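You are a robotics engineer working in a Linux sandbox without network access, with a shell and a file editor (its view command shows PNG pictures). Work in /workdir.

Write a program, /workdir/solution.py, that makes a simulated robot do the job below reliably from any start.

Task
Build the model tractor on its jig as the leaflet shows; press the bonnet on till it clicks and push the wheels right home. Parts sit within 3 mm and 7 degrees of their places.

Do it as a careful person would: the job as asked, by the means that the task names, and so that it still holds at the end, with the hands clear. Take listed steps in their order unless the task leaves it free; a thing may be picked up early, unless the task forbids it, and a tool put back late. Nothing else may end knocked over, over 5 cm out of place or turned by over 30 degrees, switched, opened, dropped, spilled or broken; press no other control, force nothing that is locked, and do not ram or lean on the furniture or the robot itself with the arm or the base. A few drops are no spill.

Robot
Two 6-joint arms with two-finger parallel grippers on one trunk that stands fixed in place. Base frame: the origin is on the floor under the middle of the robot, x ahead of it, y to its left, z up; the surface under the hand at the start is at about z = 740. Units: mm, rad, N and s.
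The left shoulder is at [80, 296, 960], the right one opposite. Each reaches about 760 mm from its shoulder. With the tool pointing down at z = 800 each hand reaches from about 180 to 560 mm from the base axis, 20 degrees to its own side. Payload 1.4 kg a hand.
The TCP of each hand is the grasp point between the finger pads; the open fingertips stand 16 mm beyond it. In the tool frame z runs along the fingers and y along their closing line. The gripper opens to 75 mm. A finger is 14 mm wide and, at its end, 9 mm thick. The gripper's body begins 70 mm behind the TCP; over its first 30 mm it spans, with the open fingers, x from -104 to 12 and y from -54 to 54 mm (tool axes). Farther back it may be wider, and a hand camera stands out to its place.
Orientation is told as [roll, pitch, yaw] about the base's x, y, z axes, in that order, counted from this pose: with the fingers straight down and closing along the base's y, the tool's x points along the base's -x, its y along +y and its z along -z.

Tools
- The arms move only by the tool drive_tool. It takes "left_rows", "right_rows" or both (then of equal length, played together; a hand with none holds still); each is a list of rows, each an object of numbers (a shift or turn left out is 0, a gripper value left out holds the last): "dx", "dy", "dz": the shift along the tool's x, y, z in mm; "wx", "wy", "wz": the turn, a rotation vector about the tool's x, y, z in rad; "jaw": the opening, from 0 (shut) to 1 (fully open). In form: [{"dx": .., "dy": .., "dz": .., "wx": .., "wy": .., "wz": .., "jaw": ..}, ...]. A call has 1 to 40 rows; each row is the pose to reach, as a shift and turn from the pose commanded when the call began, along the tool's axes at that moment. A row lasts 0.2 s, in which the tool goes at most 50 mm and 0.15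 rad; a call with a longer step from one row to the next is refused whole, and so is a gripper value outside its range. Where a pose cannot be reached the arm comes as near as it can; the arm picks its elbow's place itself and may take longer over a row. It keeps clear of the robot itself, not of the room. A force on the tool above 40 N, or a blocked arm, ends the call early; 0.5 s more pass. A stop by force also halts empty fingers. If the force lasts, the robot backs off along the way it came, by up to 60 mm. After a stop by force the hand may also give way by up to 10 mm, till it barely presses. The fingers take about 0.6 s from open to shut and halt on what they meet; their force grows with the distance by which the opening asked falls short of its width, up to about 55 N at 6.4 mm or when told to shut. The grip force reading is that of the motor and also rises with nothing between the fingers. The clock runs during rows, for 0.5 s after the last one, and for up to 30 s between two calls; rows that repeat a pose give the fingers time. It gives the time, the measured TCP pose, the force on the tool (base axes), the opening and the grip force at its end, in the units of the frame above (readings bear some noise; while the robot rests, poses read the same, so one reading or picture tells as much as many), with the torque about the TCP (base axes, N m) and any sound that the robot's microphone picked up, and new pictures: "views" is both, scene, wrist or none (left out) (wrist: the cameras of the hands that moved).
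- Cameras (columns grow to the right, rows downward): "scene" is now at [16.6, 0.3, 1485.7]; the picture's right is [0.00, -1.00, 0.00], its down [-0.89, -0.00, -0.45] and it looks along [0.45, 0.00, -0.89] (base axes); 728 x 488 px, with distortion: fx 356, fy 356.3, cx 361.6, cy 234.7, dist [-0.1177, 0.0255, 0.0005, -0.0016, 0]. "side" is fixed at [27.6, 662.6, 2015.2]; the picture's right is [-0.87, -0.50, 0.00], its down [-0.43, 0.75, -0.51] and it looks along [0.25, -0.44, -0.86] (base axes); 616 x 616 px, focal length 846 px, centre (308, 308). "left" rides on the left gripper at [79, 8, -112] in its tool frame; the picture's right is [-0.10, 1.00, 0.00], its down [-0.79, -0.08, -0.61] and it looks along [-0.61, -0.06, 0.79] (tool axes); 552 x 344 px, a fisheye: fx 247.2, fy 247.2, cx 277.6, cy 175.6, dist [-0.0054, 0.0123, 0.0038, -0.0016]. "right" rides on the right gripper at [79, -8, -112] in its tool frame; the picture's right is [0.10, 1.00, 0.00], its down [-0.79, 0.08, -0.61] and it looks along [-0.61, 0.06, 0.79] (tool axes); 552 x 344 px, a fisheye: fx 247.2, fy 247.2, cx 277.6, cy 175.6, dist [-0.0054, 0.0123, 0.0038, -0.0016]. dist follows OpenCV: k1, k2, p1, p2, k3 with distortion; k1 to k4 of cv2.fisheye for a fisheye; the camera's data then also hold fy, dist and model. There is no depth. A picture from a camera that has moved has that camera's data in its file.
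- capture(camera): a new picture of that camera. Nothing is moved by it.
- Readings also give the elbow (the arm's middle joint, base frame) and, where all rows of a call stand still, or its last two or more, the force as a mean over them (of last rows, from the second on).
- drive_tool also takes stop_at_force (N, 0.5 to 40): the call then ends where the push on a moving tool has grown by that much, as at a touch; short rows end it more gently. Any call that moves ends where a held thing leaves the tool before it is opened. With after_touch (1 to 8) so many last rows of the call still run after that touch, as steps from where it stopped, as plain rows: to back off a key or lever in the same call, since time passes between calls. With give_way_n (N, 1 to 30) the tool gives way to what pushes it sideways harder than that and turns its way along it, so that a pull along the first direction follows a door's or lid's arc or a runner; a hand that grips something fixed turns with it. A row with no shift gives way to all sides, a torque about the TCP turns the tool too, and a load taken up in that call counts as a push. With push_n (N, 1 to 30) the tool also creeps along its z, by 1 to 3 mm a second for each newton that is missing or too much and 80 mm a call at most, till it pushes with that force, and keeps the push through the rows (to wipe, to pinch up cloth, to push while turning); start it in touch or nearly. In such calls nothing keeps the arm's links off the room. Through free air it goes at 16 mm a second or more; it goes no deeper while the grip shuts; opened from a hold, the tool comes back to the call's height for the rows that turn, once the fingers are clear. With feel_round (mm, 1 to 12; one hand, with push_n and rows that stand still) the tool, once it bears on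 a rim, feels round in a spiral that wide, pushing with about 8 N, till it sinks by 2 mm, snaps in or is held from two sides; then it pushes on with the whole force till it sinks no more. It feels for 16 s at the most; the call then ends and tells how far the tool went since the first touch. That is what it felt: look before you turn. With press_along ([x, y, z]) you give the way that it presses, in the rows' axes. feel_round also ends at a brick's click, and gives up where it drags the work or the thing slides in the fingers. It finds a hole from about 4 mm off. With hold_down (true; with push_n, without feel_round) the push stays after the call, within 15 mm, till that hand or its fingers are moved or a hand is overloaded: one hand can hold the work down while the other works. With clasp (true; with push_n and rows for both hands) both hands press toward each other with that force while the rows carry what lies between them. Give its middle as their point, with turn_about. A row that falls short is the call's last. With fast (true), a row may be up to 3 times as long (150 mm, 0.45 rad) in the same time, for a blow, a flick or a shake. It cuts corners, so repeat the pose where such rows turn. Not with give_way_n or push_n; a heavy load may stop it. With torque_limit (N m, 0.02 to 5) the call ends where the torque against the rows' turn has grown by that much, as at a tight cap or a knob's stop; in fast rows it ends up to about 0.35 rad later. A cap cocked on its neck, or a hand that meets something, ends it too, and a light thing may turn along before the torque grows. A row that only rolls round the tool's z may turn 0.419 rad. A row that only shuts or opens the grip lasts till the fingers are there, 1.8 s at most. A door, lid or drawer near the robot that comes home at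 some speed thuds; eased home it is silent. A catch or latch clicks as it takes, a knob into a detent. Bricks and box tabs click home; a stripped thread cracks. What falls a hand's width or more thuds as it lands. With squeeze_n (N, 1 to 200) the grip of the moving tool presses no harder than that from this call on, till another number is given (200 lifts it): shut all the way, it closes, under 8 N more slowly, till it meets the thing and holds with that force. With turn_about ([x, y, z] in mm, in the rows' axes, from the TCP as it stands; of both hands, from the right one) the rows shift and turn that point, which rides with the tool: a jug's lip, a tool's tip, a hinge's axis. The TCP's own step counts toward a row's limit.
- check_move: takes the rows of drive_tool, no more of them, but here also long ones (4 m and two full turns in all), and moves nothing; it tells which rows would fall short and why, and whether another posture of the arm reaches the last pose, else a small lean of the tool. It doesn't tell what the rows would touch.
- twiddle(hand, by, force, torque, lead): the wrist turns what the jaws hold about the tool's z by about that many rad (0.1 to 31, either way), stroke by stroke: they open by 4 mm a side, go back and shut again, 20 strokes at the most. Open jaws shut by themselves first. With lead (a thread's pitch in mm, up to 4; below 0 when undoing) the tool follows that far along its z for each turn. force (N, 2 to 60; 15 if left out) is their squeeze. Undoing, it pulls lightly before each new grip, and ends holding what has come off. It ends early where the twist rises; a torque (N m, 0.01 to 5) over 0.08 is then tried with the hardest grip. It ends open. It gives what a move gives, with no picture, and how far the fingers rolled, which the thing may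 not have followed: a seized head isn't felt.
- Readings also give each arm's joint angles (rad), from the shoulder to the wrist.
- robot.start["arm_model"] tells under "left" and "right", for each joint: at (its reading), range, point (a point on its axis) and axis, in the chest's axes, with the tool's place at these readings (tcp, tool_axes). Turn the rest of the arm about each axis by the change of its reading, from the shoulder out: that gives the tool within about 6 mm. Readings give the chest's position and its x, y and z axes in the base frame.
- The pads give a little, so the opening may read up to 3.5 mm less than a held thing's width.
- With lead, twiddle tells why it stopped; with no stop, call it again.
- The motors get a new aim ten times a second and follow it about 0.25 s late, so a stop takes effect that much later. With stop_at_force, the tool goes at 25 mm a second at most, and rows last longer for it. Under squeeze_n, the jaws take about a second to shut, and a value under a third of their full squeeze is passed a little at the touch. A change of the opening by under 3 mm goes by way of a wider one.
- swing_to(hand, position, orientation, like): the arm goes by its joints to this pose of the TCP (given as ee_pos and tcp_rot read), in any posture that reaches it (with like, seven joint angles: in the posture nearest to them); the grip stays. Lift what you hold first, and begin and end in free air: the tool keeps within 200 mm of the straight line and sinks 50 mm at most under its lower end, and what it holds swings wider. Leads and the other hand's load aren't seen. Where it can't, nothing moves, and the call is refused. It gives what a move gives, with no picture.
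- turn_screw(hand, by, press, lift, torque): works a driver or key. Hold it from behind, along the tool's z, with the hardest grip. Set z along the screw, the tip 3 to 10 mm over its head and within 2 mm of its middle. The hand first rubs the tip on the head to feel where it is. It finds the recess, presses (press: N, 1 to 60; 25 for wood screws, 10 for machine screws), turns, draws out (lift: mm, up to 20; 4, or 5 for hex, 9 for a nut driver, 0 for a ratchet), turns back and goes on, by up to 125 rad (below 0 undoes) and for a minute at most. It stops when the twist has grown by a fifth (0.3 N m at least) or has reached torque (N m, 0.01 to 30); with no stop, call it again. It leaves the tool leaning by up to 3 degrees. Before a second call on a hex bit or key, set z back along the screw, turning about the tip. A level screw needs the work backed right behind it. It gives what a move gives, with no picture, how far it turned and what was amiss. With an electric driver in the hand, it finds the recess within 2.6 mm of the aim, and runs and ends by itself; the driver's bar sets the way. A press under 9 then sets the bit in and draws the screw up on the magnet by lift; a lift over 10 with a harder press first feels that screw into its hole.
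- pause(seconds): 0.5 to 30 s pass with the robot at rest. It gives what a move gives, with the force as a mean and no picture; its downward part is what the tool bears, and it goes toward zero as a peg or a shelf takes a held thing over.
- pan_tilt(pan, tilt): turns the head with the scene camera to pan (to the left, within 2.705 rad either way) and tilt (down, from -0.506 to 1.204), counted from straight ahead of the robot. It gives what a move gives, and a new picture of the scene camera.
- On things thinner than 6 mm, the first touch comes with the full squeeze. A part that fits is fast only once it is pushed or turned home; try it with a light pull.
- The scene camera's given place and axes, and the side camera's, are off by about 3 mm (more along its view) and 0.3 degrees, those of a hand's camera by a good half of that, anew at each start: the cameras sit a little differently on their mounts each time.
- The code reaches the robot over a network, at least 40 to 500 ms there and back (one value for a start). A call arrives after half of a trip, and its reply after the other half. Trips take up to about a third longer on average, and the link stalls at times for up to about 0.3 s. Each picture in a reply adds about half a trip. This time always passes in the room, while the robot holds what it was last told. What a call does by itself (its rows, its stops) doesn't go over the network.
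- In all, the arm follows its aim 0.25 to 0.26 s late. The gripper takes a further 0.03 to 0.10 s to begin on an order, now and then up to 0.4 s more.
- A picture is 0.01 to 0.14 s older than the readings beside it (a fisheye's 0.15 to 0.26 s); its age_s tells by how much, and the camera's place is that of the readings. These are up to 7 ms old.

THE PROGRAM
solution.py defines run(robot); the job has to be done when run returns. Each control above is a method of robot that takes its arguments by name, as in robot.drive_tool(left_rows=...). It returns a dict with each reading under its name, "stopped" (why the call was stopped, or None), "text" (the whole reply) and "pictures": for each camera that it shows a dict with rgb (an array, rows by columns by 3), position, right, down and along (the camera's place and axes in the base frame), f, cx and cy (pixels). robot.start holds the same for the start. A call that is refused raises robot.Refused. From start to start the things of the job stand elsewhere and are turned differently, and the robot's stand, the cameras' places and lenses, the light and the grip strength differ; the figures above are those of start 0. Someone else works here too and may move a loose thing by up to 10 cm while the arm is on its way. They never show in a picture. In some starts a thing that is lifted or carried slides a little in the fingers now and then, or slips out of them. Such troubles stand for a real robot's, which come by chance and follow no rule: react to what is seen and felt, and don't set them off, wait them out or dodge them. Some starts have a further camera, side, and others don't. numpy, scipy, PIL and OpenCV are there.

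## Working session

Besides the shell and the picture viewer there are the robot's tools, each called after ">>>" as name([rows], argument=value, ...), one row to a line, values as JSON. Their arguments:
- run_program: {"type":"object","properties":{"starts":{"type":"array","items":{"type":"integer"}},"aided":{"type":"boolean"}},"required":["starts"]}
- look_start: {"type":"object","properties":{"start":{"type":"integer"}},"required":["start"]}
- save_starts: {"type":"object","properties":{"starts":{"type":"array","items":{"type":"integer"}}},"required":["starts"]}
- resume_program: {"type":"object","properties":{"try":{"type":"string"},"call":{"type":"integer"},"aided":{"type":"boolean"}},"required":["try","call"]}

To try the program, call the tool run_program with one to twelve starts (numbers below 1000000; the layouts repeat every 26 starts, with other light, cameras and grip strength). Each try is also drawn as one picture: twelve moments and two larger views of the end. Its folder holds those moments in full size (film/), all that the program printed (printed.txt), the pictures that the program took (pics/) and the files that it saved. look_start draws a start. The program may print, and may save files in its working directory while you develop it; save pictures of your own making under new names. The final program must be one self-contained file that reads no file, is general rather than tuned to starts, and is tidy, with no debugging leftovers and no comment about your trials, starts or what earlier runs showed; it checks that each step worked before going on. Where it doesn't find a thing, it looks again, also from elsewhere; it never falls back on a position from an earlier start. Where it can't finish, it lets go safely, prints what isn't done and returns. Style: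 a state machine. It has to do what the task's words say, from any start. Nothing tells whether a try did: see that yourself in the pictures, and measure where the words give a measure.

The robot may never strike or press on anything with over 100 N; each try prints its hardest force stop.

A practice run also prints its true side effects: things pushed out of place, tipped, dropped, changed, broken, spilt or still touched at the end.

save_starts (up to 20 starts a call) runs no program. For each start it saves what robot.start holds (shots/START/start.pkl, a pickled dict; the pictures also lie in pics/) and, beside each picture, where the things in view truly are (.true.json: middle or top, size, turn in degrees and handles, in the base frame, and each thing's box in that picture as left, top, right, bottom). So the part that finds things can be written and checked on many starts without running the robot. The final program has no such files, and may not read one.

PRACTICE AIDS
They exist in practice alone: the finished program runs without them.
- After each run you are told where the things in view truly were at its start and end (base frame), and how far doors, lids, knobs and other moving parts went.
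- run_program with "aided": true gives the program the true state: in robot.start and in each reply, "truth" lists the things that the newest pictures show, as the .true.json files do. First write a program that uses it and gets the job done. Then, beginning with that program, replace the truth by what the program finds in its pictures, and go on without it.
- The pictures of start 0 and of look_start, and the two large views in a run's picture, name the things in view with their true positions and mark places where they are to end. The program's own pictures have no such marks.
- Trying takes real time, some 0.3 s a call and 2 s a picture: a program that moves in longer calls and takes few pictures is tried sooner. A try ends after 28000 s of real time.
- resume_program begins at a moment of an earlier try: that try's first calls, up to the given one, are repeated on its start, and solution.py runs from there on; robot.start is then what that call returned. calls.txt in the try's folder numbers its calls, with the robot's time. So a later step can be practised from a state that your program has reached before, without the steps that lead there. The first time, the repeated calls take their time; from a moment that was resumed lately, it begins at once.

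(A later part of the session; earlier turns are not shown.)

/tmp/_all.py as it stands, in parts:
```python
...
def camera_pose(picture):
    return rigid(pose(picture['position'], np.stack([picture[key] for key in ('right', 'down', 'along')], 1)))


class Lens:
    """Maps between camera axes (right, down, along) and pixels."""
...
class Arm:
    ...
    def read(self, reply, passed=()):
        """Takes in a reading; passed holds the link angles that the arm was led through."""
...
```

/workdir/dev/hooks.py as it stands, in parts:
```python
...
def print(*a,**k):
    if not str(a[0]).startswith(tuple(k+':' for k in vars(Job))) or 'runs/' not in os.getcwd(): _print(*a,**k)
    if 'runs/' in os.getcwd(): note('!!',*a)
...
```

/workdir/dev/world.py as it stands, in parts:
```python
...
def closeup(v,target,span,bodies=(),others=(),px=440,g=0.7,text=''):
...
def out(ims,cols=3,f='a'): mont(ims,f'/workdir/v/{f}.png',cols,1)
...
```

```bash
cd /workdir && cat dev/a2.py; cat dev/hooks.py; cat dev/x.py; cat mont.py; cat dev/world.py | head -80; ls runs/041_start242/pics | head -8; cat runs/041_start242/pics/$(ls runs/041_start242/pics | grep json | sed -n 50p)
```

```text
exec(open('/workdir/dev/world.py').read())
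# close-ups of the last N views of a snapshot: RUN_startS SNAP N x y z span
job=unsnap(f'/workdir/runs/{sys.argv[1]}/snap_{sys.argv[2]}*.pkl')[0]; c=job.cell
ims=[closeup(v,np.array(sys.argv[4:7],float),float(sys.argv[7]),[],[],px=400,text=str(i)) for i,v in enumerate(c.views[-int(sys.argv[3]):])]
out(ims,4)
# ---- development hooks (never in the final file) ----
import pickle, glob, os, time, json
np.set_printoptions(precision=1, suppress=True, linewidth=170)
NAMES={'engine block':'engine','radiator':'radiator','exhaust stack':'exhaust','steering wheel':'steering wheel','tractor seat':'seat','mudguard':'mudguard','big rear wheel':'rear wheel','small front wheel':'front wheel','bonnet':'bonnet','tractor chassis':'chassis'}
CENTRE={'bonnet':(0,0,16),'seat':(0,-0.8,19),'mudguard':(7,0,20.2),'engine':(0,0,15),'radiator':(0,0,20),'steering wheel':(0,0,6),'exhaust':(0,0,26),'front wheel':(0,0,0),'rear wheel':(0,0,0),'chassis':(0,0,66)}
def from_truth(t,B):
    kind=NAMES[t['name']]; R=spin(EZ,t['yaw']+90)
    if t.get('tilt',0)>45:
        if kind in('mudguard','engine'): R=R@spin(EY,-90 if abs(t['tilt']-90)<20 or kind=='engine' else 60)
        if kind=='radiator': R=R@spin(EX,90)
        if kind=='seat': R=R@spin(EX,69)
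    return kind,pose(np.array(t['centre'])-B[:3,3])@R@pose(-np.array(CENTRE[kind],float))
_files={}
class Spy:
    def __init__(self,robot,count=0): self.__dict__.update(robot=robot,count=count,start=robot.start,Refused=robot.Refused,last=robot.start,truth=robot.start.get('truth'),file=None,skips=0)
    def __getattr__(self,name):
        f=getattr(self.robot,name)
        def call(**k):
            self.count+=1; r=f(**k); self.last=r
            if r.get('truth'): self.truth=r['truth']
            if name!='drive_tool' and 'heard' in r['text']: note('   >>',self.count,name,first(r['text'])[:100])
            if name=='drive_tool':
                t=first(r['text']).strip(' |')
                if t and (t!=self.__dict__.get('said') or 'heard' in t): note('   >>',self.count,t[:300])
                self.said=t; self.force={s:r[s+'_force'] for s in ('left','right')}
            for cam,p in (r.get('pictures') or {}).items():
                fs=sorted(glob.glob(f'pics/*_{cam}.png'),key=lambda f:int(f[5:].split('_')[0]))
                if fs: _files[id(p['rgb'])]=(p['rgb'],os.path.abspath(fs[-1])); self.file=fs[-1]
            for key in list(_files)[:-80]: del _files[key]
            return r
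        return call
def _shapes():
    d={k:v for k,v in globals().items() if isinstance(v,Shape)}; d.update({'S'+k:v for k,v in SHAPES.items()}); d.update({'F%d'%i:f[0] for i,f in enumerate(FIXTURES)}); d.update({'slot%d'%i:s for i,s in enumerate(SLOTS)}); return d
def snap(name,obj,spy):
    ids={id(v):k for k,v in _shapes().items()}
    class P(pickle.Pickler):
        def persistent_id(self,o):
            if o is spy: return ('robot',)
            if isinstance(o,type) and globals().get(o.__name__) is o and o.__module__==Shape.__module__: return ('class',o.__name__)
            if id(o) in ids: return ('shape',ids[id(o)])
            if isinstance(o,np.ndarray) and id(o) in _files: return ('rgb',_files[id(o)][1])
    with open(f'snap_{spy.count:04d}_{name}.pkl'.replace(' ',''),'wb') as f: P(f).dump(obj)
def unsnap(path,spy=None):
    sh=_shapes()
    class U(pickle.Unpickler):
        def persistent_load(self,k):
            if k[0]=='robot': return spy
            if k[0]=='class': return globals()[k[1]]
            if k[0]=='shape': return sh[k[1]]
            if not os.path.exists(k[1]): return np.zeros((488,728,3) if 'scene' in k[1] else (344,552,3),np.uint8)
            rgb=cv2.imread(k[1])[:,:,::-1].copy(); _files[id(rgb)]=(rgb,k[1]); return rgb
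    path=sorted(glob.glob(path))[-1]
    if spy: spy.count=int(os.path.basename(path).split('_')[1])
    o=U(open(path,'rb')).load()
    if spy:
        job=o[0]
        for a in job.cell.arms:
            if a.side+'_ee_pos' in spy.start: assert apart(a.chain.fk(a.q),read_pose(spy.start,a.side))[0]<4,'snapshot does not match the call'
    return o
def show(T,ref=None):
    d=gap(np.eye(4),T if ref is None else inv(ref)@T); return '(%.1f %.1f %.1f|%.1f %.1f %.1f)'%(*d[:3],*np.degrees(d[3:]))
def first(text): return ' | '.join(l for l in text.split('\n') if not l.startswith(('left_','right_','t:','chest','head')) and 'joints allow a turn' not in l)
_print=print
def note(*a):
    with open('log.txt','a') if 'runs/' in os.getcwd() else open('/dev/stdout','a') as f: _print(*a,file=f)
def print(*a,**k):
    if not str(a[0]).startswith(tuple(k+':' for k in vars(Job))) or 'runs/' not in os.getcwd(): _print(*a,**k)
    if 'runs/' in os.getcwd(): note('!!',*a)
def drive_job(job,state,spy,stop=()):
    while state and state not in stop:
        t0=time.process_time(); w0=time.time(); snap(state,(job,state),spy); c0=spy.count
        name=job.todo[0].name if job.todo else ''
        if state not in('plan',): note(f'[{c0}] {state} {name}')
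        new=job.advance(state)
        if state=='tick_off' and spy.truth: tell_fit(job,name)
        if state in('set_up',) or time.process_time()-t0>20: note(f'    ({state}: cpu {time.process_time()-t0:.0f} real {time.time()-w0:.0f})')
        state=new
    snap('end',(job,state),spy)
def start_number(): return int(os.getcwd().split('start')[-1])
def slots_named(*names): return [next(s for s in SLOTS if s.name==n) for n in names]
def tell_truth(job,kind=None):
    job.cell.robot.capture(camera='scene')
    for t in job.cell.robot.truth or []:
        k=NAMES.get(t['name'])
        if k and (kind is None or k in kind): note('   truth',k,np.array(t['centre'])-job.cell.board[:3,3],t['yaw'],t.get('tilt'))
def tell_fit(job,name):
    T={}
    for t in job.cell.robot.truth: T.setdefault(NAMES.get(t['name']),[]).append(t)
    if 'chassis' in T: c=T['chassis'][0]; note('   truth chassis',c['centre'],c['yaw'],c.get('tilt'))
SHARES=''
def note_shares(a,b):
    global SHARES; SHARES='%.2f %.2f'%(a,b)
def off(T,ref):
    d=gap(ref,T); return '[%.1f %.1f %.1f|%.1f %.1f %.1f]'%(*d[:3],*np.degrees(d[3:]))
def run(robot):
    spy=Spy(robot); job=Job(spy)
    drive_job(job,'set_up',spy)
    import resource; print('rss',resource.getrusage(resource.RUSAGE_SELF).ru_maxrss//1024,'cpu %.0f'%time.process_time())
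import sys,cv2,numpy as np
def mont(files,out,cols=2,s=1.5,crop=None,rot=False):
    ims=[]
    for f in files:
        im=cv2.imread(f) if isinstance(f,str) else f
        if crop: im=im[crop[1]:crop[3],crop[0]:crop[2]]
        if rot: im=im[::-1,::-1]
        im=cv2.resize(im,None,fx=s,fy=s,interpolation=cv2.INTER_CUBIC) if s!=1 else im.copy()
        if isinstance(f,str): cv2.putText(im,f.split('/')[-1][:-4],(5,15),0,0.5,(0,255,255),1)
        ims.append(im)
    h=max(i.shape[0] for i in ims); w=max(i.shape[1] for i in ims)
    ims=[cv2.copyMakeBorder(i,0,h-i.shape[0],0,w-i.shape[1],0) for i in ims]
    while len(ims)%cols: ims.append(np.zeros_like(ims[0]))
    cv2.imwrite(out,np.vstack([np.hstack(ims[i:i+cols]) for i in range(0,len(ims),cols)]))
if __name__=='__main__':
    import glob
    d=sys.argv[1]; cols=int(sys.argv[2]); s=float(sys.argv[3])
    crop=None; a=sys.argv[4:]
    if ',' in a[0]: crop=[int(x) for x in a[0].split(',')]; a=a[1:]
    mont([sorted(glob.glob(f'{d}/pics/{x.zfill(3)}*.png'))[0] for x in a],'v/a.png',cols,s,crop)
exec(open('/workdir/dev/lib.py').read())
import inspect
def use(*fs):
    for f in fs: exec(compile(open('/workdir/dev/'+f).read(),f,'exec'),inspect.stack()[1].frame.f_globals)
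use('hooks.py')
def fake_cell(s):
    st=pickle.load(open(f'/workdir/shots/{s}/start.pkl','rb')); c=Cell(SimpleNamespace(start=st)); B=board_true(s); c.set_board(B)
    for a in c.arms: a.q=a.home.copy()
    c.things=[c.chassis]
    for t in truths(s%26):
        if t['name'] in NAMES and 'chassis' not in t['name']: c.things.append(Thing(*from_truth(t,B)))
    return c
def closeup(v,target,span,bodies=(),others=(),px=440,g=0.7,text=''):
    z=np.asarray(target,float)-v.eye; dist=norm(z); z=unit(z); x=unit(np.cross(z,EZ if z[2]>-0.97 else EX)); R=np.stack([x,np.cross(z,x),z],1); f=px*dist/span; q=(np.arange(px)-px/2+0.5)/f
    uv=v.lens.project(np.stack([*np.meshgrid(q,q),np.ones((px,px))],-1)@R.T@v.cam[:3,:3]).astype(np.float32)
    im=gam(cv2.remap(v.rgb,uv,None,cv2.INTER_LANCZOS4)[:,:,::-1].copy(),g)
    for k,(sh,T) in enumerate(bodies):
        E=sh.edges; eye=apply(inv(T),v.eye); d=E.p-eye; a,b=(E.n1*unit(d)).sum(1),(E.n2*unit(d)).sum(1)
        i=np.nonzero((a*b<0)|(E.sharp&(np.maximum(a,b)<-0.12)))[0]; i=i[v.sees(apply(T,E.p[i]),[o for o in others if o[0] is not sh])]; i=i[sh.hits(eye,unit(d[i]))[0]>size(d[i])-0.8]
        cc=(apply(T,E.p[i])-v.eye)@R
        for p in cc[:,:2]/cc[:,2:]*f+px/2-0.5: cv2.circle(im,(int(p[0]*8),int(p[1]*8)),7,[(0,255,0),(255,0,255),(0,255,255),(255,128,0)][k%4],-1,cv2.LINE_AA,3)
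    cv2.putText(im,text or '%.0f'%dist,(5,15),0,0.45,(0,255,255)); return im
def out(ims,cols=3,f='a'): mont(ims,f'/workdir/v/{f}.png',cols,1)
def surveys(run='020'):
    return {int(f.split('start')[1].split('/')[0]):unsnap(f) for f in sorted(glob.glob(f'/workdir/runs/{run}_start*/snap*survey.pkl'))}
def relocated(run='020'):
    S=surveys(run); f=f'/workdir/dev/cams{run}.pkl'
    if not os.path.exists(f):
        D={}
        for s,c in S.items():
            for a in c.arms:
                vs=[(i,v) for i,v in enumerate(c.views) if v.arm is a and v.trust==1]; k=Calibration(a.chain,a.mount,c.board)
                for (i,v),(q,sl,cam,w) in zip(vs,a.calibration.samples):
                    r=locate_camera(v.rgb,v.lens,k.camera(q,sl)[0],k.spread(q,sl))
                    if r: k.learn(q,sl,*r); D[s,i]=k.camera(q,sl)[0]
                D[s,a.side]=(k.terms,k.doubt,k.samples,k.rest)
        pickle.dump(D,open(f,'wb'))
    D=pickle.load(open(f,'rb'))
    for s,c in S.items():
        for a in c.arms: k=a.calibration; k.terms,k.doubt,k.samples,k.rest=D[s,a.side]
        for v in c.views+[c.head_view]: v.balance=white_balance(v.rgb,np.ones(3))
        v.cam=Grid(v.rgb,v.lens).settle(shifted(v.cam,-5*EZ),(3,2.5,2,2,1.5,1.5,1.5,1.2,1.2))[0]; v.eye=v.cam[:3,3]
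        for i,v in enumerate(c.views):
            if (s,i) in D: M=D[s,i]@inv(v.cam); v.cam=D[s,i]; v.eye=v.cam[:3,3]; n=0 if v.arm.side=='left' else 9; v.robot=[(sh,M@T if n<=j<n+9 else T) for j,(sh,T) in enumerate(v.robot)]
            else: v.trust=0.05
    return S
def versus(kind,T,tr,B):
    c=apply(T,CENTRE[kind])-(np.array(tr['centre'])-B[:3,3]); tilt=np.degrees(np.arccos(np.clip(T[2,2],-1,1))); yaw=np.degrees(np.arctan2(-T[1,1],-T[0,1]))
    per={'engine':180,'radiator':180,'steering wheel':120,'exhaust':1e-3}.get(kind,360)
    return c,tilt-tr.get('tilt',0),(yaw-tr['yaw']+per/2)%per-per/2
def loose(c): return [(t,tr) for t,tr in zip(c.things[1:],[t for t in c.truth if t['name'] in NAMES and 'chassis' not in t['name']])]
def outline(im,lens,cam,bodies,col=(0,255,0),s=1.0,off=(0,0)):
    for sh,T in bodies:
        for v,_ in sh.solids:
            p=apply(inv(cam)@T,v)
            if p[:,2].min()<5: continue
            uv=((lens.project(p)-off+0.5)*s-0.5)
            cv2.polylines(im,[(cv2.convexHull(uv.astype(np.float32))*8).astype(np.int32)],True,col,1,cv2.LINE_AA,3)
def job_of(run,start,name='end'):
    return unsnap(f'/workdir/runs/{run}_start{start}/snap_*{name}.pkl')[0]
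def why(c,arm,th,site,some,way_out,spare,over=8):
    tools=((site@symmetries(th.kind))[:,None]@some.tools).reshape(-1,4,4); op=np.tile(open_for(some.widths,spare),len(symmetries(th.kind))); w=np.tile(some.widths,len(symmetries(th.kind)))
    k=tools[:,2,2]<0.2; tools,op,w=tools[k],op[k],w[k]
    k=arm.chain.ik(c.board@tools)[1]>-0.05; tools,op,w=tools[k],op[k],w[k]
    if not len(tools): return 'unreachable'
    ends=np.stack([tools,backed(tools),shifted(tools,way_out),shifted(tools,-over*unit(way_out))]); links,m=arm.links_for(ends,1)
    bulk=corners(arm.limbs(links[:3],ends[:3])+[(PALM_HULL,ends[:3])]); whole=np.concatenate([bulk,corners(hand_bodies(ends[:3],op)[:2])],-2); ob=Obstacles(c.bodies(th))
    x,y,z=np.moveaxis(whole,-1,0)
    D=dict(reach=(m.min(0)-0.025)*100,tip=ground_distance(corners(hand_bodies(tools,op,FINGER,PALM))).min(-1)+2,bulk=ground_distance(bulk).min((0,2))-1,furn=furniture_distance(whole).min((0,2))+1,trunk=arm.trunk_room(links[[1,2]],op).min(0)-3,
      obst=np.min([ob.distance(hand_bodies(p,op),12.0) for p in (tools,backed(tools,20),backed(tools),shifted(tools,way_out))],0)-0.5)
    A=np.array(list(D.values())); ok=(A>=0).all(0); i=np.minimum(A,0).sum(0).argmax() if not ok.any() else A.min(0).argmax()
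    return f'{ok.sum()}/{len(tools)} best w{w[i]:.0f} z{np.round(tools[i,:3,2],1)} '+' '.join(f'{k}:{v[i]:.1f}' for k,v in D.items() if v[i]<0)
def why2(c,arm,th,site,some,way_out,spare,leans=None):
    o=[]
    for w in np.unique(some.widths):
        k=some.widths==w; tools=some.tools[k]
        if leans is not None: tools=np.concatenate([tools@l for l in leans if abs(l[1,2])*(w+15)<9])
        r=why(c,arm,th,site,SimpleNamespace(tools=tools,widths=np.full(len(tools),w)),way_out,spare)
        if r!='unreachable' and sum(map(float,[x.split(':')[1] for x in r.split() if ':' in x]))>-25: o.append(r.replace('best ',''))
    return arm.side[0]+': '+' | '.join(o)
000_left.json
000_left.png
000_right.json
000_right.png
000_scene.json
000_scene.png
000_side.json
000_side.png
{"position": [412.8, -25.3, 921.6], "right": [0.9579, 0.1074, -0.2662], "down": [0.2378, -0.8163, 0.5264], "along": [-0.1608, -0.5675, -0.8075], "f": 247.2, "cx": 277.6, "cy": 175.6, "fy": 247.2, "dist": [-0.0054, 0.0123, 0.0038, -0.0016], "model": "fisheye", "age_s": 0.202}
```

```bash
cd /workdir && cat src/65_cell.py
```

```text
# ----------------------------------------------------------------------------------------------
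# The robot among the things: moves that keep clear of them, and looks at them
# ----------------------------------------------------------------------------------------------
LEVEL = np.array([4.0, 1.5])  # degrees by which the chassis may lean sideways and lengthways


def rolled(degrees):
    """The chassis as it leans over an edge of its jig; the farther it leans, the more it has slid off that edge."""
    edge = pose((14 * np.sign(degrees), 0, 38))
    return shifted(edge @ spin(EY, degrees) @ inv(edge), -EX * degrees * abs(degrees) / 95)


def pitched(degrees):
    """The chassis as it rests with one end on top of the posts that should stand beyond it."""
    edge = pose((0, 58 if degrees < 0 else -70, 38))
    return shifted(edge @ spin(EX, degrees) @ inv(edge), EY * 2.5 * np.sign(degrees))


CHASSIS_LEEWAY = leeway((0.7, 0.7, 0.2), (0.15, 0.2, 0.4))
MISHAPS = ([(rolled(degrees), leeway((1.5, 0.7, 0.6), (0.3, 1.8, 0.5))) for degrees in range(-20, 21, 4) if degrees]
           + [(pitched(degrees), leeway((0.7, 1.5, 0.3), (0.3, 0.4, 0.4))) for degrees in (-4.0, 1.9)])


def between(A, B, step):
    """Poses on the straight way from A (left out) to B."""
    distance, angle = apart(A, B)
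    count = int(max(distance, 3 * angle) / step) + 1
    return nudged(A, np.outer(np.arange(1, count + 1) / count, gap(A, B)))


class Cell:
    def __init__(self, robot):
        self.robot, self.random = robot, np.random.default_rng(1)
        self.arms = [Arm(robot.start, side) for side in ('left', 'right')]
        self.balances = {camera: np.ones(3) for camera in ('left', 'right', 'scene')}
        self.chassis = Thing('chassis', pose())
        self.things = [self.chassis] + [Thing(kind) for kind in MAIN_PAINTS for slot in SLOTS if slot.kind == kind]
        self.views, self.head, self.sound_samples = [], None, []
        self.latched = self.askew = False
        self.set_board(pose((420, 0, 750)))

    def ask(self, control, **arguments):
        """Calls one of the robot's controls, and listens for the bonnet's catch."""
        reply = getattr(self.robot, control)(**arguments)
        for sound in re.findall(r'\b(?:snap|click|pop)', reply['text'].partition('heard')[2]):
            self.latched = sound != 'pop'
        return reply

    def set_board(self, board):
        self.board = board
        for arm in self.arms:
            arm.calibration.from_base = inv(board)

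    def other(self, arm):
        return self.arms[arm is self.arms[0]]

    def thing(self, kind):
        return next(thing for thing in self.things if thing.kind == kind)

    def loose(self):
        return [thing for thing in self.things[1:] if not thing.slot and not thing.hand]

    def missing(self):
        return [thing for thing in self.loose() if thing.place is None]

    def held_by(self, arm):
        return next((thing for thing in self.things if thing.hand is arm), None)

    def free_arms(self):
        return [arm for arm in self.arms if not self.held_by(arm)]

    @property
    def lean(self):
        """By how many degrees the chassis leans to its right and forward."""
        return np.degrees(np.arcsin(self.chassis.pose[:2, 2]))

    @property
    def leans(self):
        return bool((np.abs(self.lean) > LEVEL).any())

    def slot_pose(self, slot):
        """Where a part belongs, and the way that it comes out."""
        base = self.thing(slot.on).pose
        return base @ slot.place, base[:3, :3] @ slot.way_out

    def nearest_seat(self, slot, T):
        """Of the poses, all alike, in which a part sits in a slot: the one that is turned least from T."""
        seats = self.slot_pose(slot)[0] @ symmetries(slot.kind)
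        return seats[apart(seats, T)[1].argmin()]

    def bodies(self, *left_out):
        return FIXTURES + [thing.body for thing in self.things if thing not in left_out and thing.pose is not None]

    def robot_bodies(self, *arms):
        return [body for arm in arms for body in arm.bodies(finger=FINGER, palm=PALM)]

    # -- room to move ---------------------------------------------------------------------------
    def obstacles(self, arm, more=(), left_out=None):
        """What an arm has to keep clear of; more holds bodies of the other arm as it will be later."""
        other = [*self.other(arm).bodies(), *more]
        return Obstacles([*self.bodies(self.held_by(arm), left_out), *other]), Berth(other)

    def clearance(self, arm, links, obstacles, rough=False, opening=None):
        moving, held = arm.bodies(links, opening), self.held_by(arm)
        (things, other_arm), load = obstacles, [(held.shape, moving[-1][1] @ held.grip)] if held else []
        pts = corners(moving + load)
        return np.minimum.reduce([ground_distance(pts).min(-1), furniture_distance(pts).min(-1),
                                  things.distance(moving + load, rough=rough), other_arm.distance(moving)])

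    def vias(self, arm, ends):
        """Postures above and behind the ends of a move, toward home, and some at random."""
        tools = arm.tool_at(ends)
        near, margin = arm.links_for(np.concatenate([shifted(tools, EZ * d) for d in (25, 60, 110)]
                                                    + [backed(tools, d) for d in (30, 80, 150)]
                                                    + [shifted(tools, (d / 6, 0, d)) for d in (60, 130)]), 1)
        folded = [ends + share * (arm.home - ends) * (0, 1, 1, 1, 0, 0) for share in (0.15, 0.3, 0.6, 1.0)]
        drawn = ends[0] + self.random.random((30, 6)) * (ends[1] - ends[0])
        drawn += self.random.random((30, 1)) * (arm.home - drawn) + self.random.normal(0, 0.2, (30, 6))
        return np.clip(np.vstack([near[margin > -0.15], *folded, arm.home, *arm.trail, drawn]),
                       arm.chain.lo + 0.04, arm.chain.hi - 0.04)

    def route(self, arm, goal, opening=None, caution=1.0):
        """Link angles to pass on a clear way to the goal, or None. Away from its ends the way needs more room."""
        ends, obstacles = np.array([arm.links, goal]), self.obstacles(arm)
        room = self.clearance(arm, ends, obstacles, False, opening) * 0.8 - 1.5
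        trunk_room = arm.trunk_room(ends, opening) - 1

        def clear(links, rough):
            gone, ample = caution * effort(links[:, None] - ends), (FIELD_RANGE - 2) * caution ** 0.5
            good = self.clearance(arm, links, obstacles, rough, opening) >= np.minimum((room + gone / 6).min(1), ample)
            return good & (arm.trunk_room(links, opening) >= np.minimum((trunk_room + gone / 25).min(1), 14))

        @lru_cache(None)
        def passable(a, b):
            links = np.linspace(nodes[a], nodes[b], 2 + int(lengths[a, b] / 14))
            return clear(links[1::2], True).all() and clear(links, False).all()

        vias = self.vias(arm, ends)
        nodes = np.vstack([ends, vias[clear(vias, True)]])
        lengths = effort(nodes[:, None] - nodes) + 20
        for _ in range(300):
            onward, path = shortest_path(lengths, indices=1, return_predecessors=True)[1], [0]
            if onward[0] < 0:
                break
            while path[-1] != 1:
                path.append(onward[path[-1]])
            blocked = next((edge for edge in zip(path, path[1:]) if not passable(*sorted(edge))), None)
            if blocked is None:
                return list(nodes[path[1:]])
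            lengths[blocked] = lengths[blocked[::-1]] = np.inf
        return None

    # -- moves ----------------------------------------------------------------------------------
    def regain(self, arm):
        """A stop leaves the commanded pose unknown; a swing to where the hand is makes it known again."""
        with suppress(self.robot.Refused):
            if arm.stopped_at:
                place, turn, joints = (list(arm.stopped_at[arm.side + key])
                                       for key in ('_ee_pos', '_tcp_rot', '_joint angles'))
                arm.read(self.ask('swing_to', hand=arm.side, position=place, orientation=turn, like=joints))
                arm.command, arm.stopped_at = read_pose(arm.stopped_at, arm.side), None

    def drive(self, arm, commands, passed=(), opening=None, **limits):
        """Plays commanded poses; passed holds the link angles that they are to bring about."""
        self.regain(arm)
        commands = within_row_limits(arm.command, commands)
        while commands:
            now, commands = commands[:40], commands[40:]
            rows = as_rows(arm.command, now)
            if opening is not None:
                rows[0]['jaw'] = float(np.clip(opening / FULL_OPENING, 0, 1))
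            order = {arm.side + '_rows': rows}
            if len(rows) > 2 and 'fall short' in self.ask('check_move', **order)['text']:
                note('  SHORT', self.robot.last['text'].split('(', 1)[1][:110])
                raise NoWay(f'the {arm.side} arm cannot go that way')
            reply = self.ask('drive_tool', **order, **limits)
            arm.command = now[-1]
            for each in self.arms:
                each.read(reply, passed if each is arm and not commands and not reply['stopped'] else ())
            distance, angle = apart(arm.command, read_pose(reply, arm.side))
            if reply['stopped'] or 'out of reach' in reply['text'] or (not commands and (distance > 45 or angle > 9)):
                for each in self.arms:
                    each.command, each.stopped_at = read_pose(reply, each.side), reply
                    if self.held_by(each) and re.search(f'{each.side} hand.*left the tool', reply['stopped'] or ''):
                        self.held_by(each).drop()
                raise Setback(f"the {arm.side} hand was {reply['stopped'] or 'short of its aim'}")

    def follow(self, arm, path, step, rest=2, opening=None):
        path = paced(arm, path, step)
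        commands = arm.chain.fk(arm.led(path))
        self.drive(arm, [*commands] + [commands[-1]] * rest, path, opening)

    def travel(self, arm, goal, opening=None, way=None):
        for caution in (1, 1, 0.5, 0.25):
            way = way or self.route(arm, goal, opening, caution)
        if way is None:
            raise Setback(f'the {arm.side} hand has no clear way')
        arm.trail, arm.retreat = arm.trail[-10:] + [arm.links, *way[:-1]], None
        self.follow(arm, way, 32, opening=opening)

    def slide(self, arm, tool, step=7):
        """A straight move of the tool."""
        links = arm.links_along(between(arm.tool, tool, 6))
        distance, angle = apart(arm.tool_at(links[-1]), tool)
        if distance > 4 or angle > 8:
            raise Setback(f'the {arm.side} hand is at the end of its reach')
        self.follow(arm, links, step)

    def stroke(self, arm, goal, way_out, length, deeper=0.0):
        """A stroke whose run-up has room, also when it is aimed deeper than the goal."""
        obstacles = self.obstacles(arm)
        onward = np.diff(arm.links_for(shifted(goal, np.outer((0, -deeper), way_out)))[0], axis=0)

        def room(links, commands):
            return np.minimum.reduce([self.clearance(arm, links, obstacles), arm.trunk_room(commands) + 8,
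                                      self.clearance(arm, links + onward, obstacles)])

        return Stroke(arm, goal, way_out, length, room)

    def strike(self, stroke, aim):
        path, commands = stroke.rows(aim)
        self.drive(stroke.arm, stroke.arm.chain.fk(commands), path)

    def press(self, arm, tool, point, force):
        """A straight move of the tool, at whose end it presses with a force for a moment."""
        path = paced(arm, arm.links_for(between(arm.tool, tool, 6))[0], 5)
        path = np.vstack([path, [path[-1]] * 13])
        share = np.interp(np.arange(-len(path), 0), (-15, -11, -6, -1), (0, 1, 1, 0))
        self.drive(arm, arm.chain.fk(arm.led(path) + np.outer(share, arm.bearing(point, force))), path)

    def wiggle(self, arm, tool, way_out):
        """Leans toward poses round one that lies beyond what the tool touches, so that a lead-in can draw a part in."""
        ways = swung(way_out, np.arange(12) * np.pi / 3, unit(np.cross(way_out, EY)))
        links = arm.links_for(shifted(tool, np.vstack([ways * np.linspace(1.0, 2.2, 12)[:, None], (0, 0, 0)])))[0]
        commands = links + arm.lead(np.where(links > arm.links, 1, -1))
        self.drive(arm, arm.chain.fk(np.repeat(commands, 2, 0)))

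    def ease(self, arm):
        """Takes the load off the joints."""
        now, slack = arm.chain.ik(arm.command)[0], arm.links + arm.SAG
        self.drive(arm, arm.chain.fk(np.linspace(now, slack, 3)[1:]))

    def set_jaws(self, arm, opening, squeeze=200):
        self.drive(arm, [arm.command], opening=opening, squeeze_n=squeeze)

    def back_away(self, arm):
        """A short straight move, mostly up and back, along the way that leaves the most room."""
        ways = unit(EZ - arm.tool[:3, 2] + self.random.normal(0, 0.8, (60, 3)))
        paths = arm.links_along(shifted(arm.tool, ways[:, None] * np.linspace(5, 40, 8)[:, None]))
        links = paths.reshape(-1, 6)
        room = np.minimum(self.clearance(arm, links, self.obstacles(arm)), arm.trunk_room(links) + 5)
        self.follow(arm, paths[np.exp(-room / 4).reshape(len(ways), -1).sum(1).argmin()], 7)

    def park(self, *arms):
        """Takes arms home, in an order that leaves each a way."""
        arms = [arm for arm in arms if effort(arm.links - arm.home) > 30]
        while arms:
            arm, way = next(((arm, way) for arm in arms for way in [self.route(arm, arm.home)] if way), (arms[0], None))
            if way is None:
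                self.back_away(arm)
            self.travel(arm, arm.home, way=way)
            arms.remove(arm)

    # -- looks ----------------------------------------------------------------------------------
    def look(self, arm):
        picture = self.ask('capture', camera=arm.side)['pictures'][arm.side]
        calibration = arm.calibration
        arm.q = arm.chain.ik(camera_pose(picture) @ inv(arm.read_mount))[0]
        guess, spread = calibration.camera(arm.q, arm.slack)[0], calibration.spread(arm.q, arm.slack)
        located = locate_camera(picture['rgb'], Lens(picture), guess, spread)
        if located:
            calibration.learn(arm.q, arm.slack, *located)
        view = self.view(arm.side, picture, calibration.camera(arm.q, arm.slack)[0], 1.0 if located else 0.3)
        self.views = self.views[-39:] + [view]
        return view

    def view(self, camera, picture, cam, trust):
        self.balances[camera] = white_balance(picture['rgb'], self.balances[camera])
        return View(picture, cam, self.robot_bodies(*self.arms), self.balances[camera], trust)

    def follow_base(self, base, views):
        """Measures the chassis, or a part that carries another; what is fitted goes along with the chassis."""
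        def fit_near(guess, prior):
            self.place_base(base, guess)
            return fit_edges(base.shape, guess, views, self.bodies(base), prior)

        fit = fit_near(pose(), CHASSIS_LEEWAY) if base is self.chassis else fit_near(base.place, leeway(0.5, 0.4))
        if base is self.chassis and fit.share < 0.52 and fit.length > 12:
            leaning = max((fit_near(*mishap) for mishap in MISHAPS), key=lambda fit: fit.share)
            note('  leaning %.2f %.2f' % (fit.share, leaning.share), show(leaning.pose))
            fit = leaning if leaning.share > max(fit.share + 0.12, FAIR_SHARE) else fit
        self.place_base(base, fit.pose)
        share = fit.share if fit.length > 12 else FAIR_SHARE
        self.askew = share < FAIR_SHARE or self.leans
        return share

    def place_base(self, base, place):
        change = place @ inv(base.place)
        for thing in self.things:
            if thing is base or (thing.slot and base is self.chassis):
                thing.place = rigid(change @ thing.place)

    def tool_turns(self, arm, target, count):
        """Turns of the tool, at random, such as the arm may take near a point."""
        draw, toward = self.random.uniform, apply(self.board, target) - arm.chain.points[0]
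        R = (spin(EZ, np.degrees(np.arctan2(toward[1], toward[0])) + draw(-20, 20, count))
             @ spin(EY, draw(-65, 10, count)) @ spin(EX, draw(-50, 50, count)) @ spin(EZ, draw(-115, 115, count)))
        return pose(R=(inv(self.board) @ R)[:, :3, :3] @ TOOL_DOWN)

    def viewpoints(self, arm, target, near, far, count=2500):
        """Link angles and camera poses, at random, that show a point above the fingers."""
        draw, cams = self.random.uniform, self.tool_turns(arm, target, count) @ arm.mount
        rays = arm.lens.rays(np.stack([draw(100, 455, count), draw(50, 120, count)], 1))
        cams[:, :3, 3] = target - (cams[:, :3, :3] @ rays[..., None])[..., 0] * draw(near, far, (count, 1))
        tools = cams @ inv(arm.mount)
        lowest = 35 if len(arm.calibration.samples) > 1 else 140
        good = (arm.chain.ik(self.board @ tools)[1] > 0.15) & (tools[:, 2, 3] > lowest) & (cams[:, 2, 3] > 70)
        if not good.any():
            return np.zeros((0, 6)), cams[good]
        links, margin = arm.links_for(tools[good], 1)
        return links[margin > 0.1], cams[good][margin > 0.1]

    def go_to_see(self, arms, pts, hidden_by, price, near=150, far=270, keep_off=()):
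        """Takes one of the arms to where some points show best; price rates the directions of view."""
        target, choices = pts.mean(0), []
        for arm in arms:
            links, cams = self.viewpoints(arm, target, near, far)
            sight = target - cams[:, :3, 3]
            marks = in_frame(arm.lens, apply(inv(cams), MAT_MARKS), 10)
            mat = (marks[1] & (marks[0][..., 1] < 170) & (size(MAT_MARKS - cams[:, None, :3, 3]) < 380)).sum(1)
            costs = (price(unit(sight)) + size(sight) / 100 + effort(links - arm.links) / 1200
                     + np.maximum(12 - mat, 0) / 4)
            best, obstacles = np.argsort(costs), self.obstacles(arm, keep_off)
            for rough, kept in ((True, 40), (False, 25)):
                best = best[self.clearance(arm, links[best], obstacles, rough) > 20][:kept] if len(best) else best
            best = best[arm.trunk_room(links[best]) > 15] if len(best) else best
            bodies = hidden_by + self.robot_bodies(self.other(arm))
            for i in best:
                d = pts - cams[i, :3, 3]
                own = hand_bodies(cams[i] @ inv(arm.mount), arm.opening, FINGER, PALM)
                shown = in_frame(arm.lens, apply(inv(cams[i]), pts), 12)[1]
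                shown &= reach_along(bodies + own, cams[i, :3, 3], unit(d)) > size(d) - 1
                choices.append((costs[i] + 4 * (1 - shown.mean()), arm, links[i]))
        for _, arm, links in sorted(choices, key=lambda choice: choice[0])[:8]:
            way = self.route(arm, links)
            if way:
                with suppress(NoWay):
                    self.travel(arm, links, way=way)
                    return arm
        raise Setback('no hand can look there')

    def look_from_head(self):
        picture = self.ask('capture', camera='scene')['pictures']['scene']
        board = find_board(picture, self.board[2, 3])
        guess = inv(self.board if board is None else board) @ camera_pose(picture)
        located = locate_head(picture, guess)
        if located is not None:
            self.follow_board(located)
        return self.view('scene', picture, guess if located is None else located, 0.3)

    def follow_board(self, head):
        """Notices from the head's pose in the board frame whether the board has slid, and allows for it."""
        if self.head is None:
            self.head = head
        slide = gap(pose(), head @ inv(self.head)) * (1, 1, 0, 0, 0, 1)
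        note('  board', slide[:2], '%.2f' % np.degrees(slide[5]))
        if size(slide[:2]) + 150 * abs(slide[5]) > 1.5:
            self.head, slide = head, nudged(pose(), slide)
            self.set_board(self.board @ inv(slide))
            for arm, samples in zip(self.arms, self.sound_samples):
                if samples:
                    arm.calibration.refit([(q, slack, slide @ cam, weight) for q, slack, cam, weight in samples])
        self.sound_samples = [arm.calibration.samples for arm in self.arms]
```

```bash
cd /workdir && cat > dev/c1.py <<'EOF'
exec(open('/workdir/dev/world.py').read())
# close-ups straight from a run's pics: RUN_startS CAMS FROM TO STEP x y z(base) span
import json
def pic(f):
    p=json.load(open(f[:-3]+'json')); p['rgb']=cv2.imread(f)[:,:,::-1].copy()
    return SimpleNamespace(rgb=p['rgb'],lens=Lens(p),cam=camera_pose(p),eye=camera_pose(p)[:3,3])
fs=sorted(glob.glob(f'/workdir/runs/{sys.argv[1]}/pics/*.png'),key=lambda f:int(os.path.basename(f).split('_')[0]))
fs=[f for f in fs if f.split('_')[-1][0] in sys.argv[2] and 'side' not in f and int(sys.argv[3])<=int(os.path.basename(f).split('_')[0])<=int(sys.argv[4])][::int(sys.argv[5])]
px=int(sys.argv[10]) if len(sys.argv)>10 else 260
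print(len(fs))
out([closeup(pic(f),np.array(sys.argv[6:9],float),float(sys.argv[9]),px=px,text=os.path.basename(f)[:-4]) for f in fs[:48]],1600//px)
EOF
OMP_NUM_THREADS=1 python3 dev/c1.py 041_start242 s 0 999 1 370 50 820 260 200
```

```text
22
```

View /workdir/v/a.png

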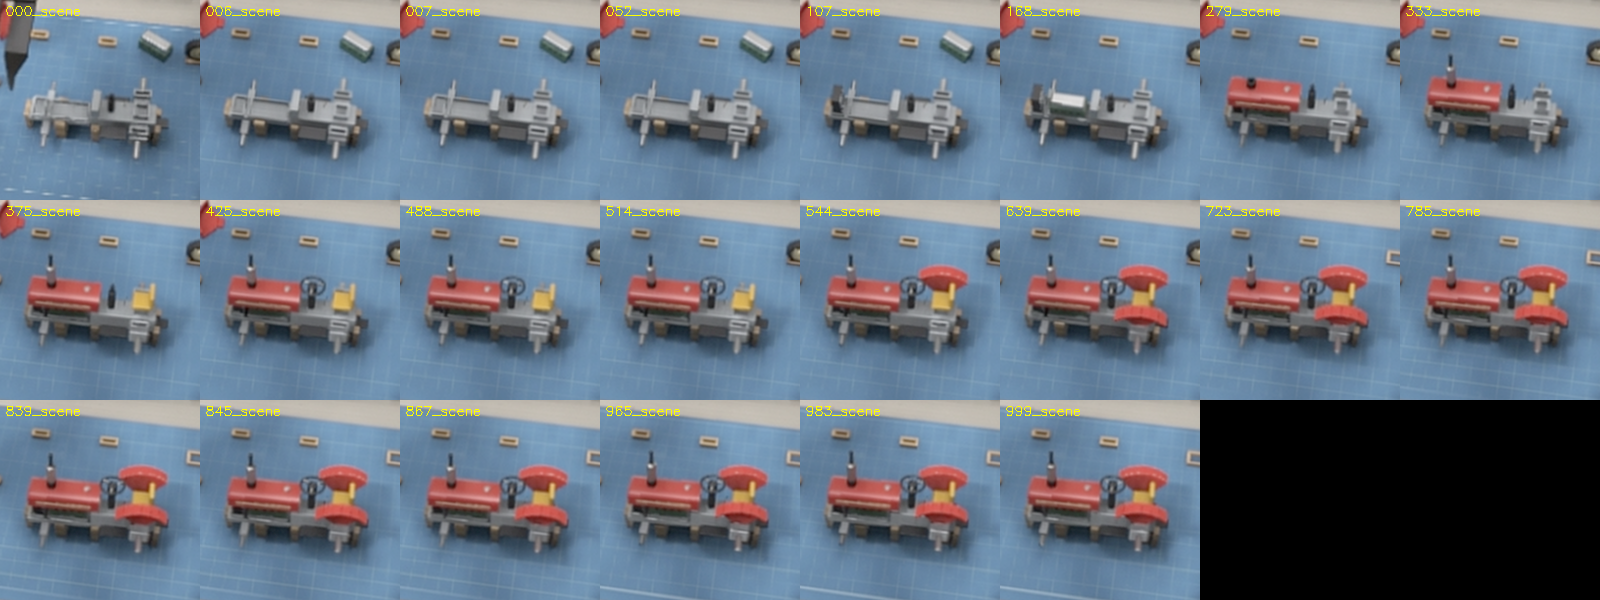

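```bash
cd /workdir && OMP_NUM_THREADS=1 python3 dev/c1.py 041_start242 lr 660 760 1 415 120 785 110 200
```

```text
43
```

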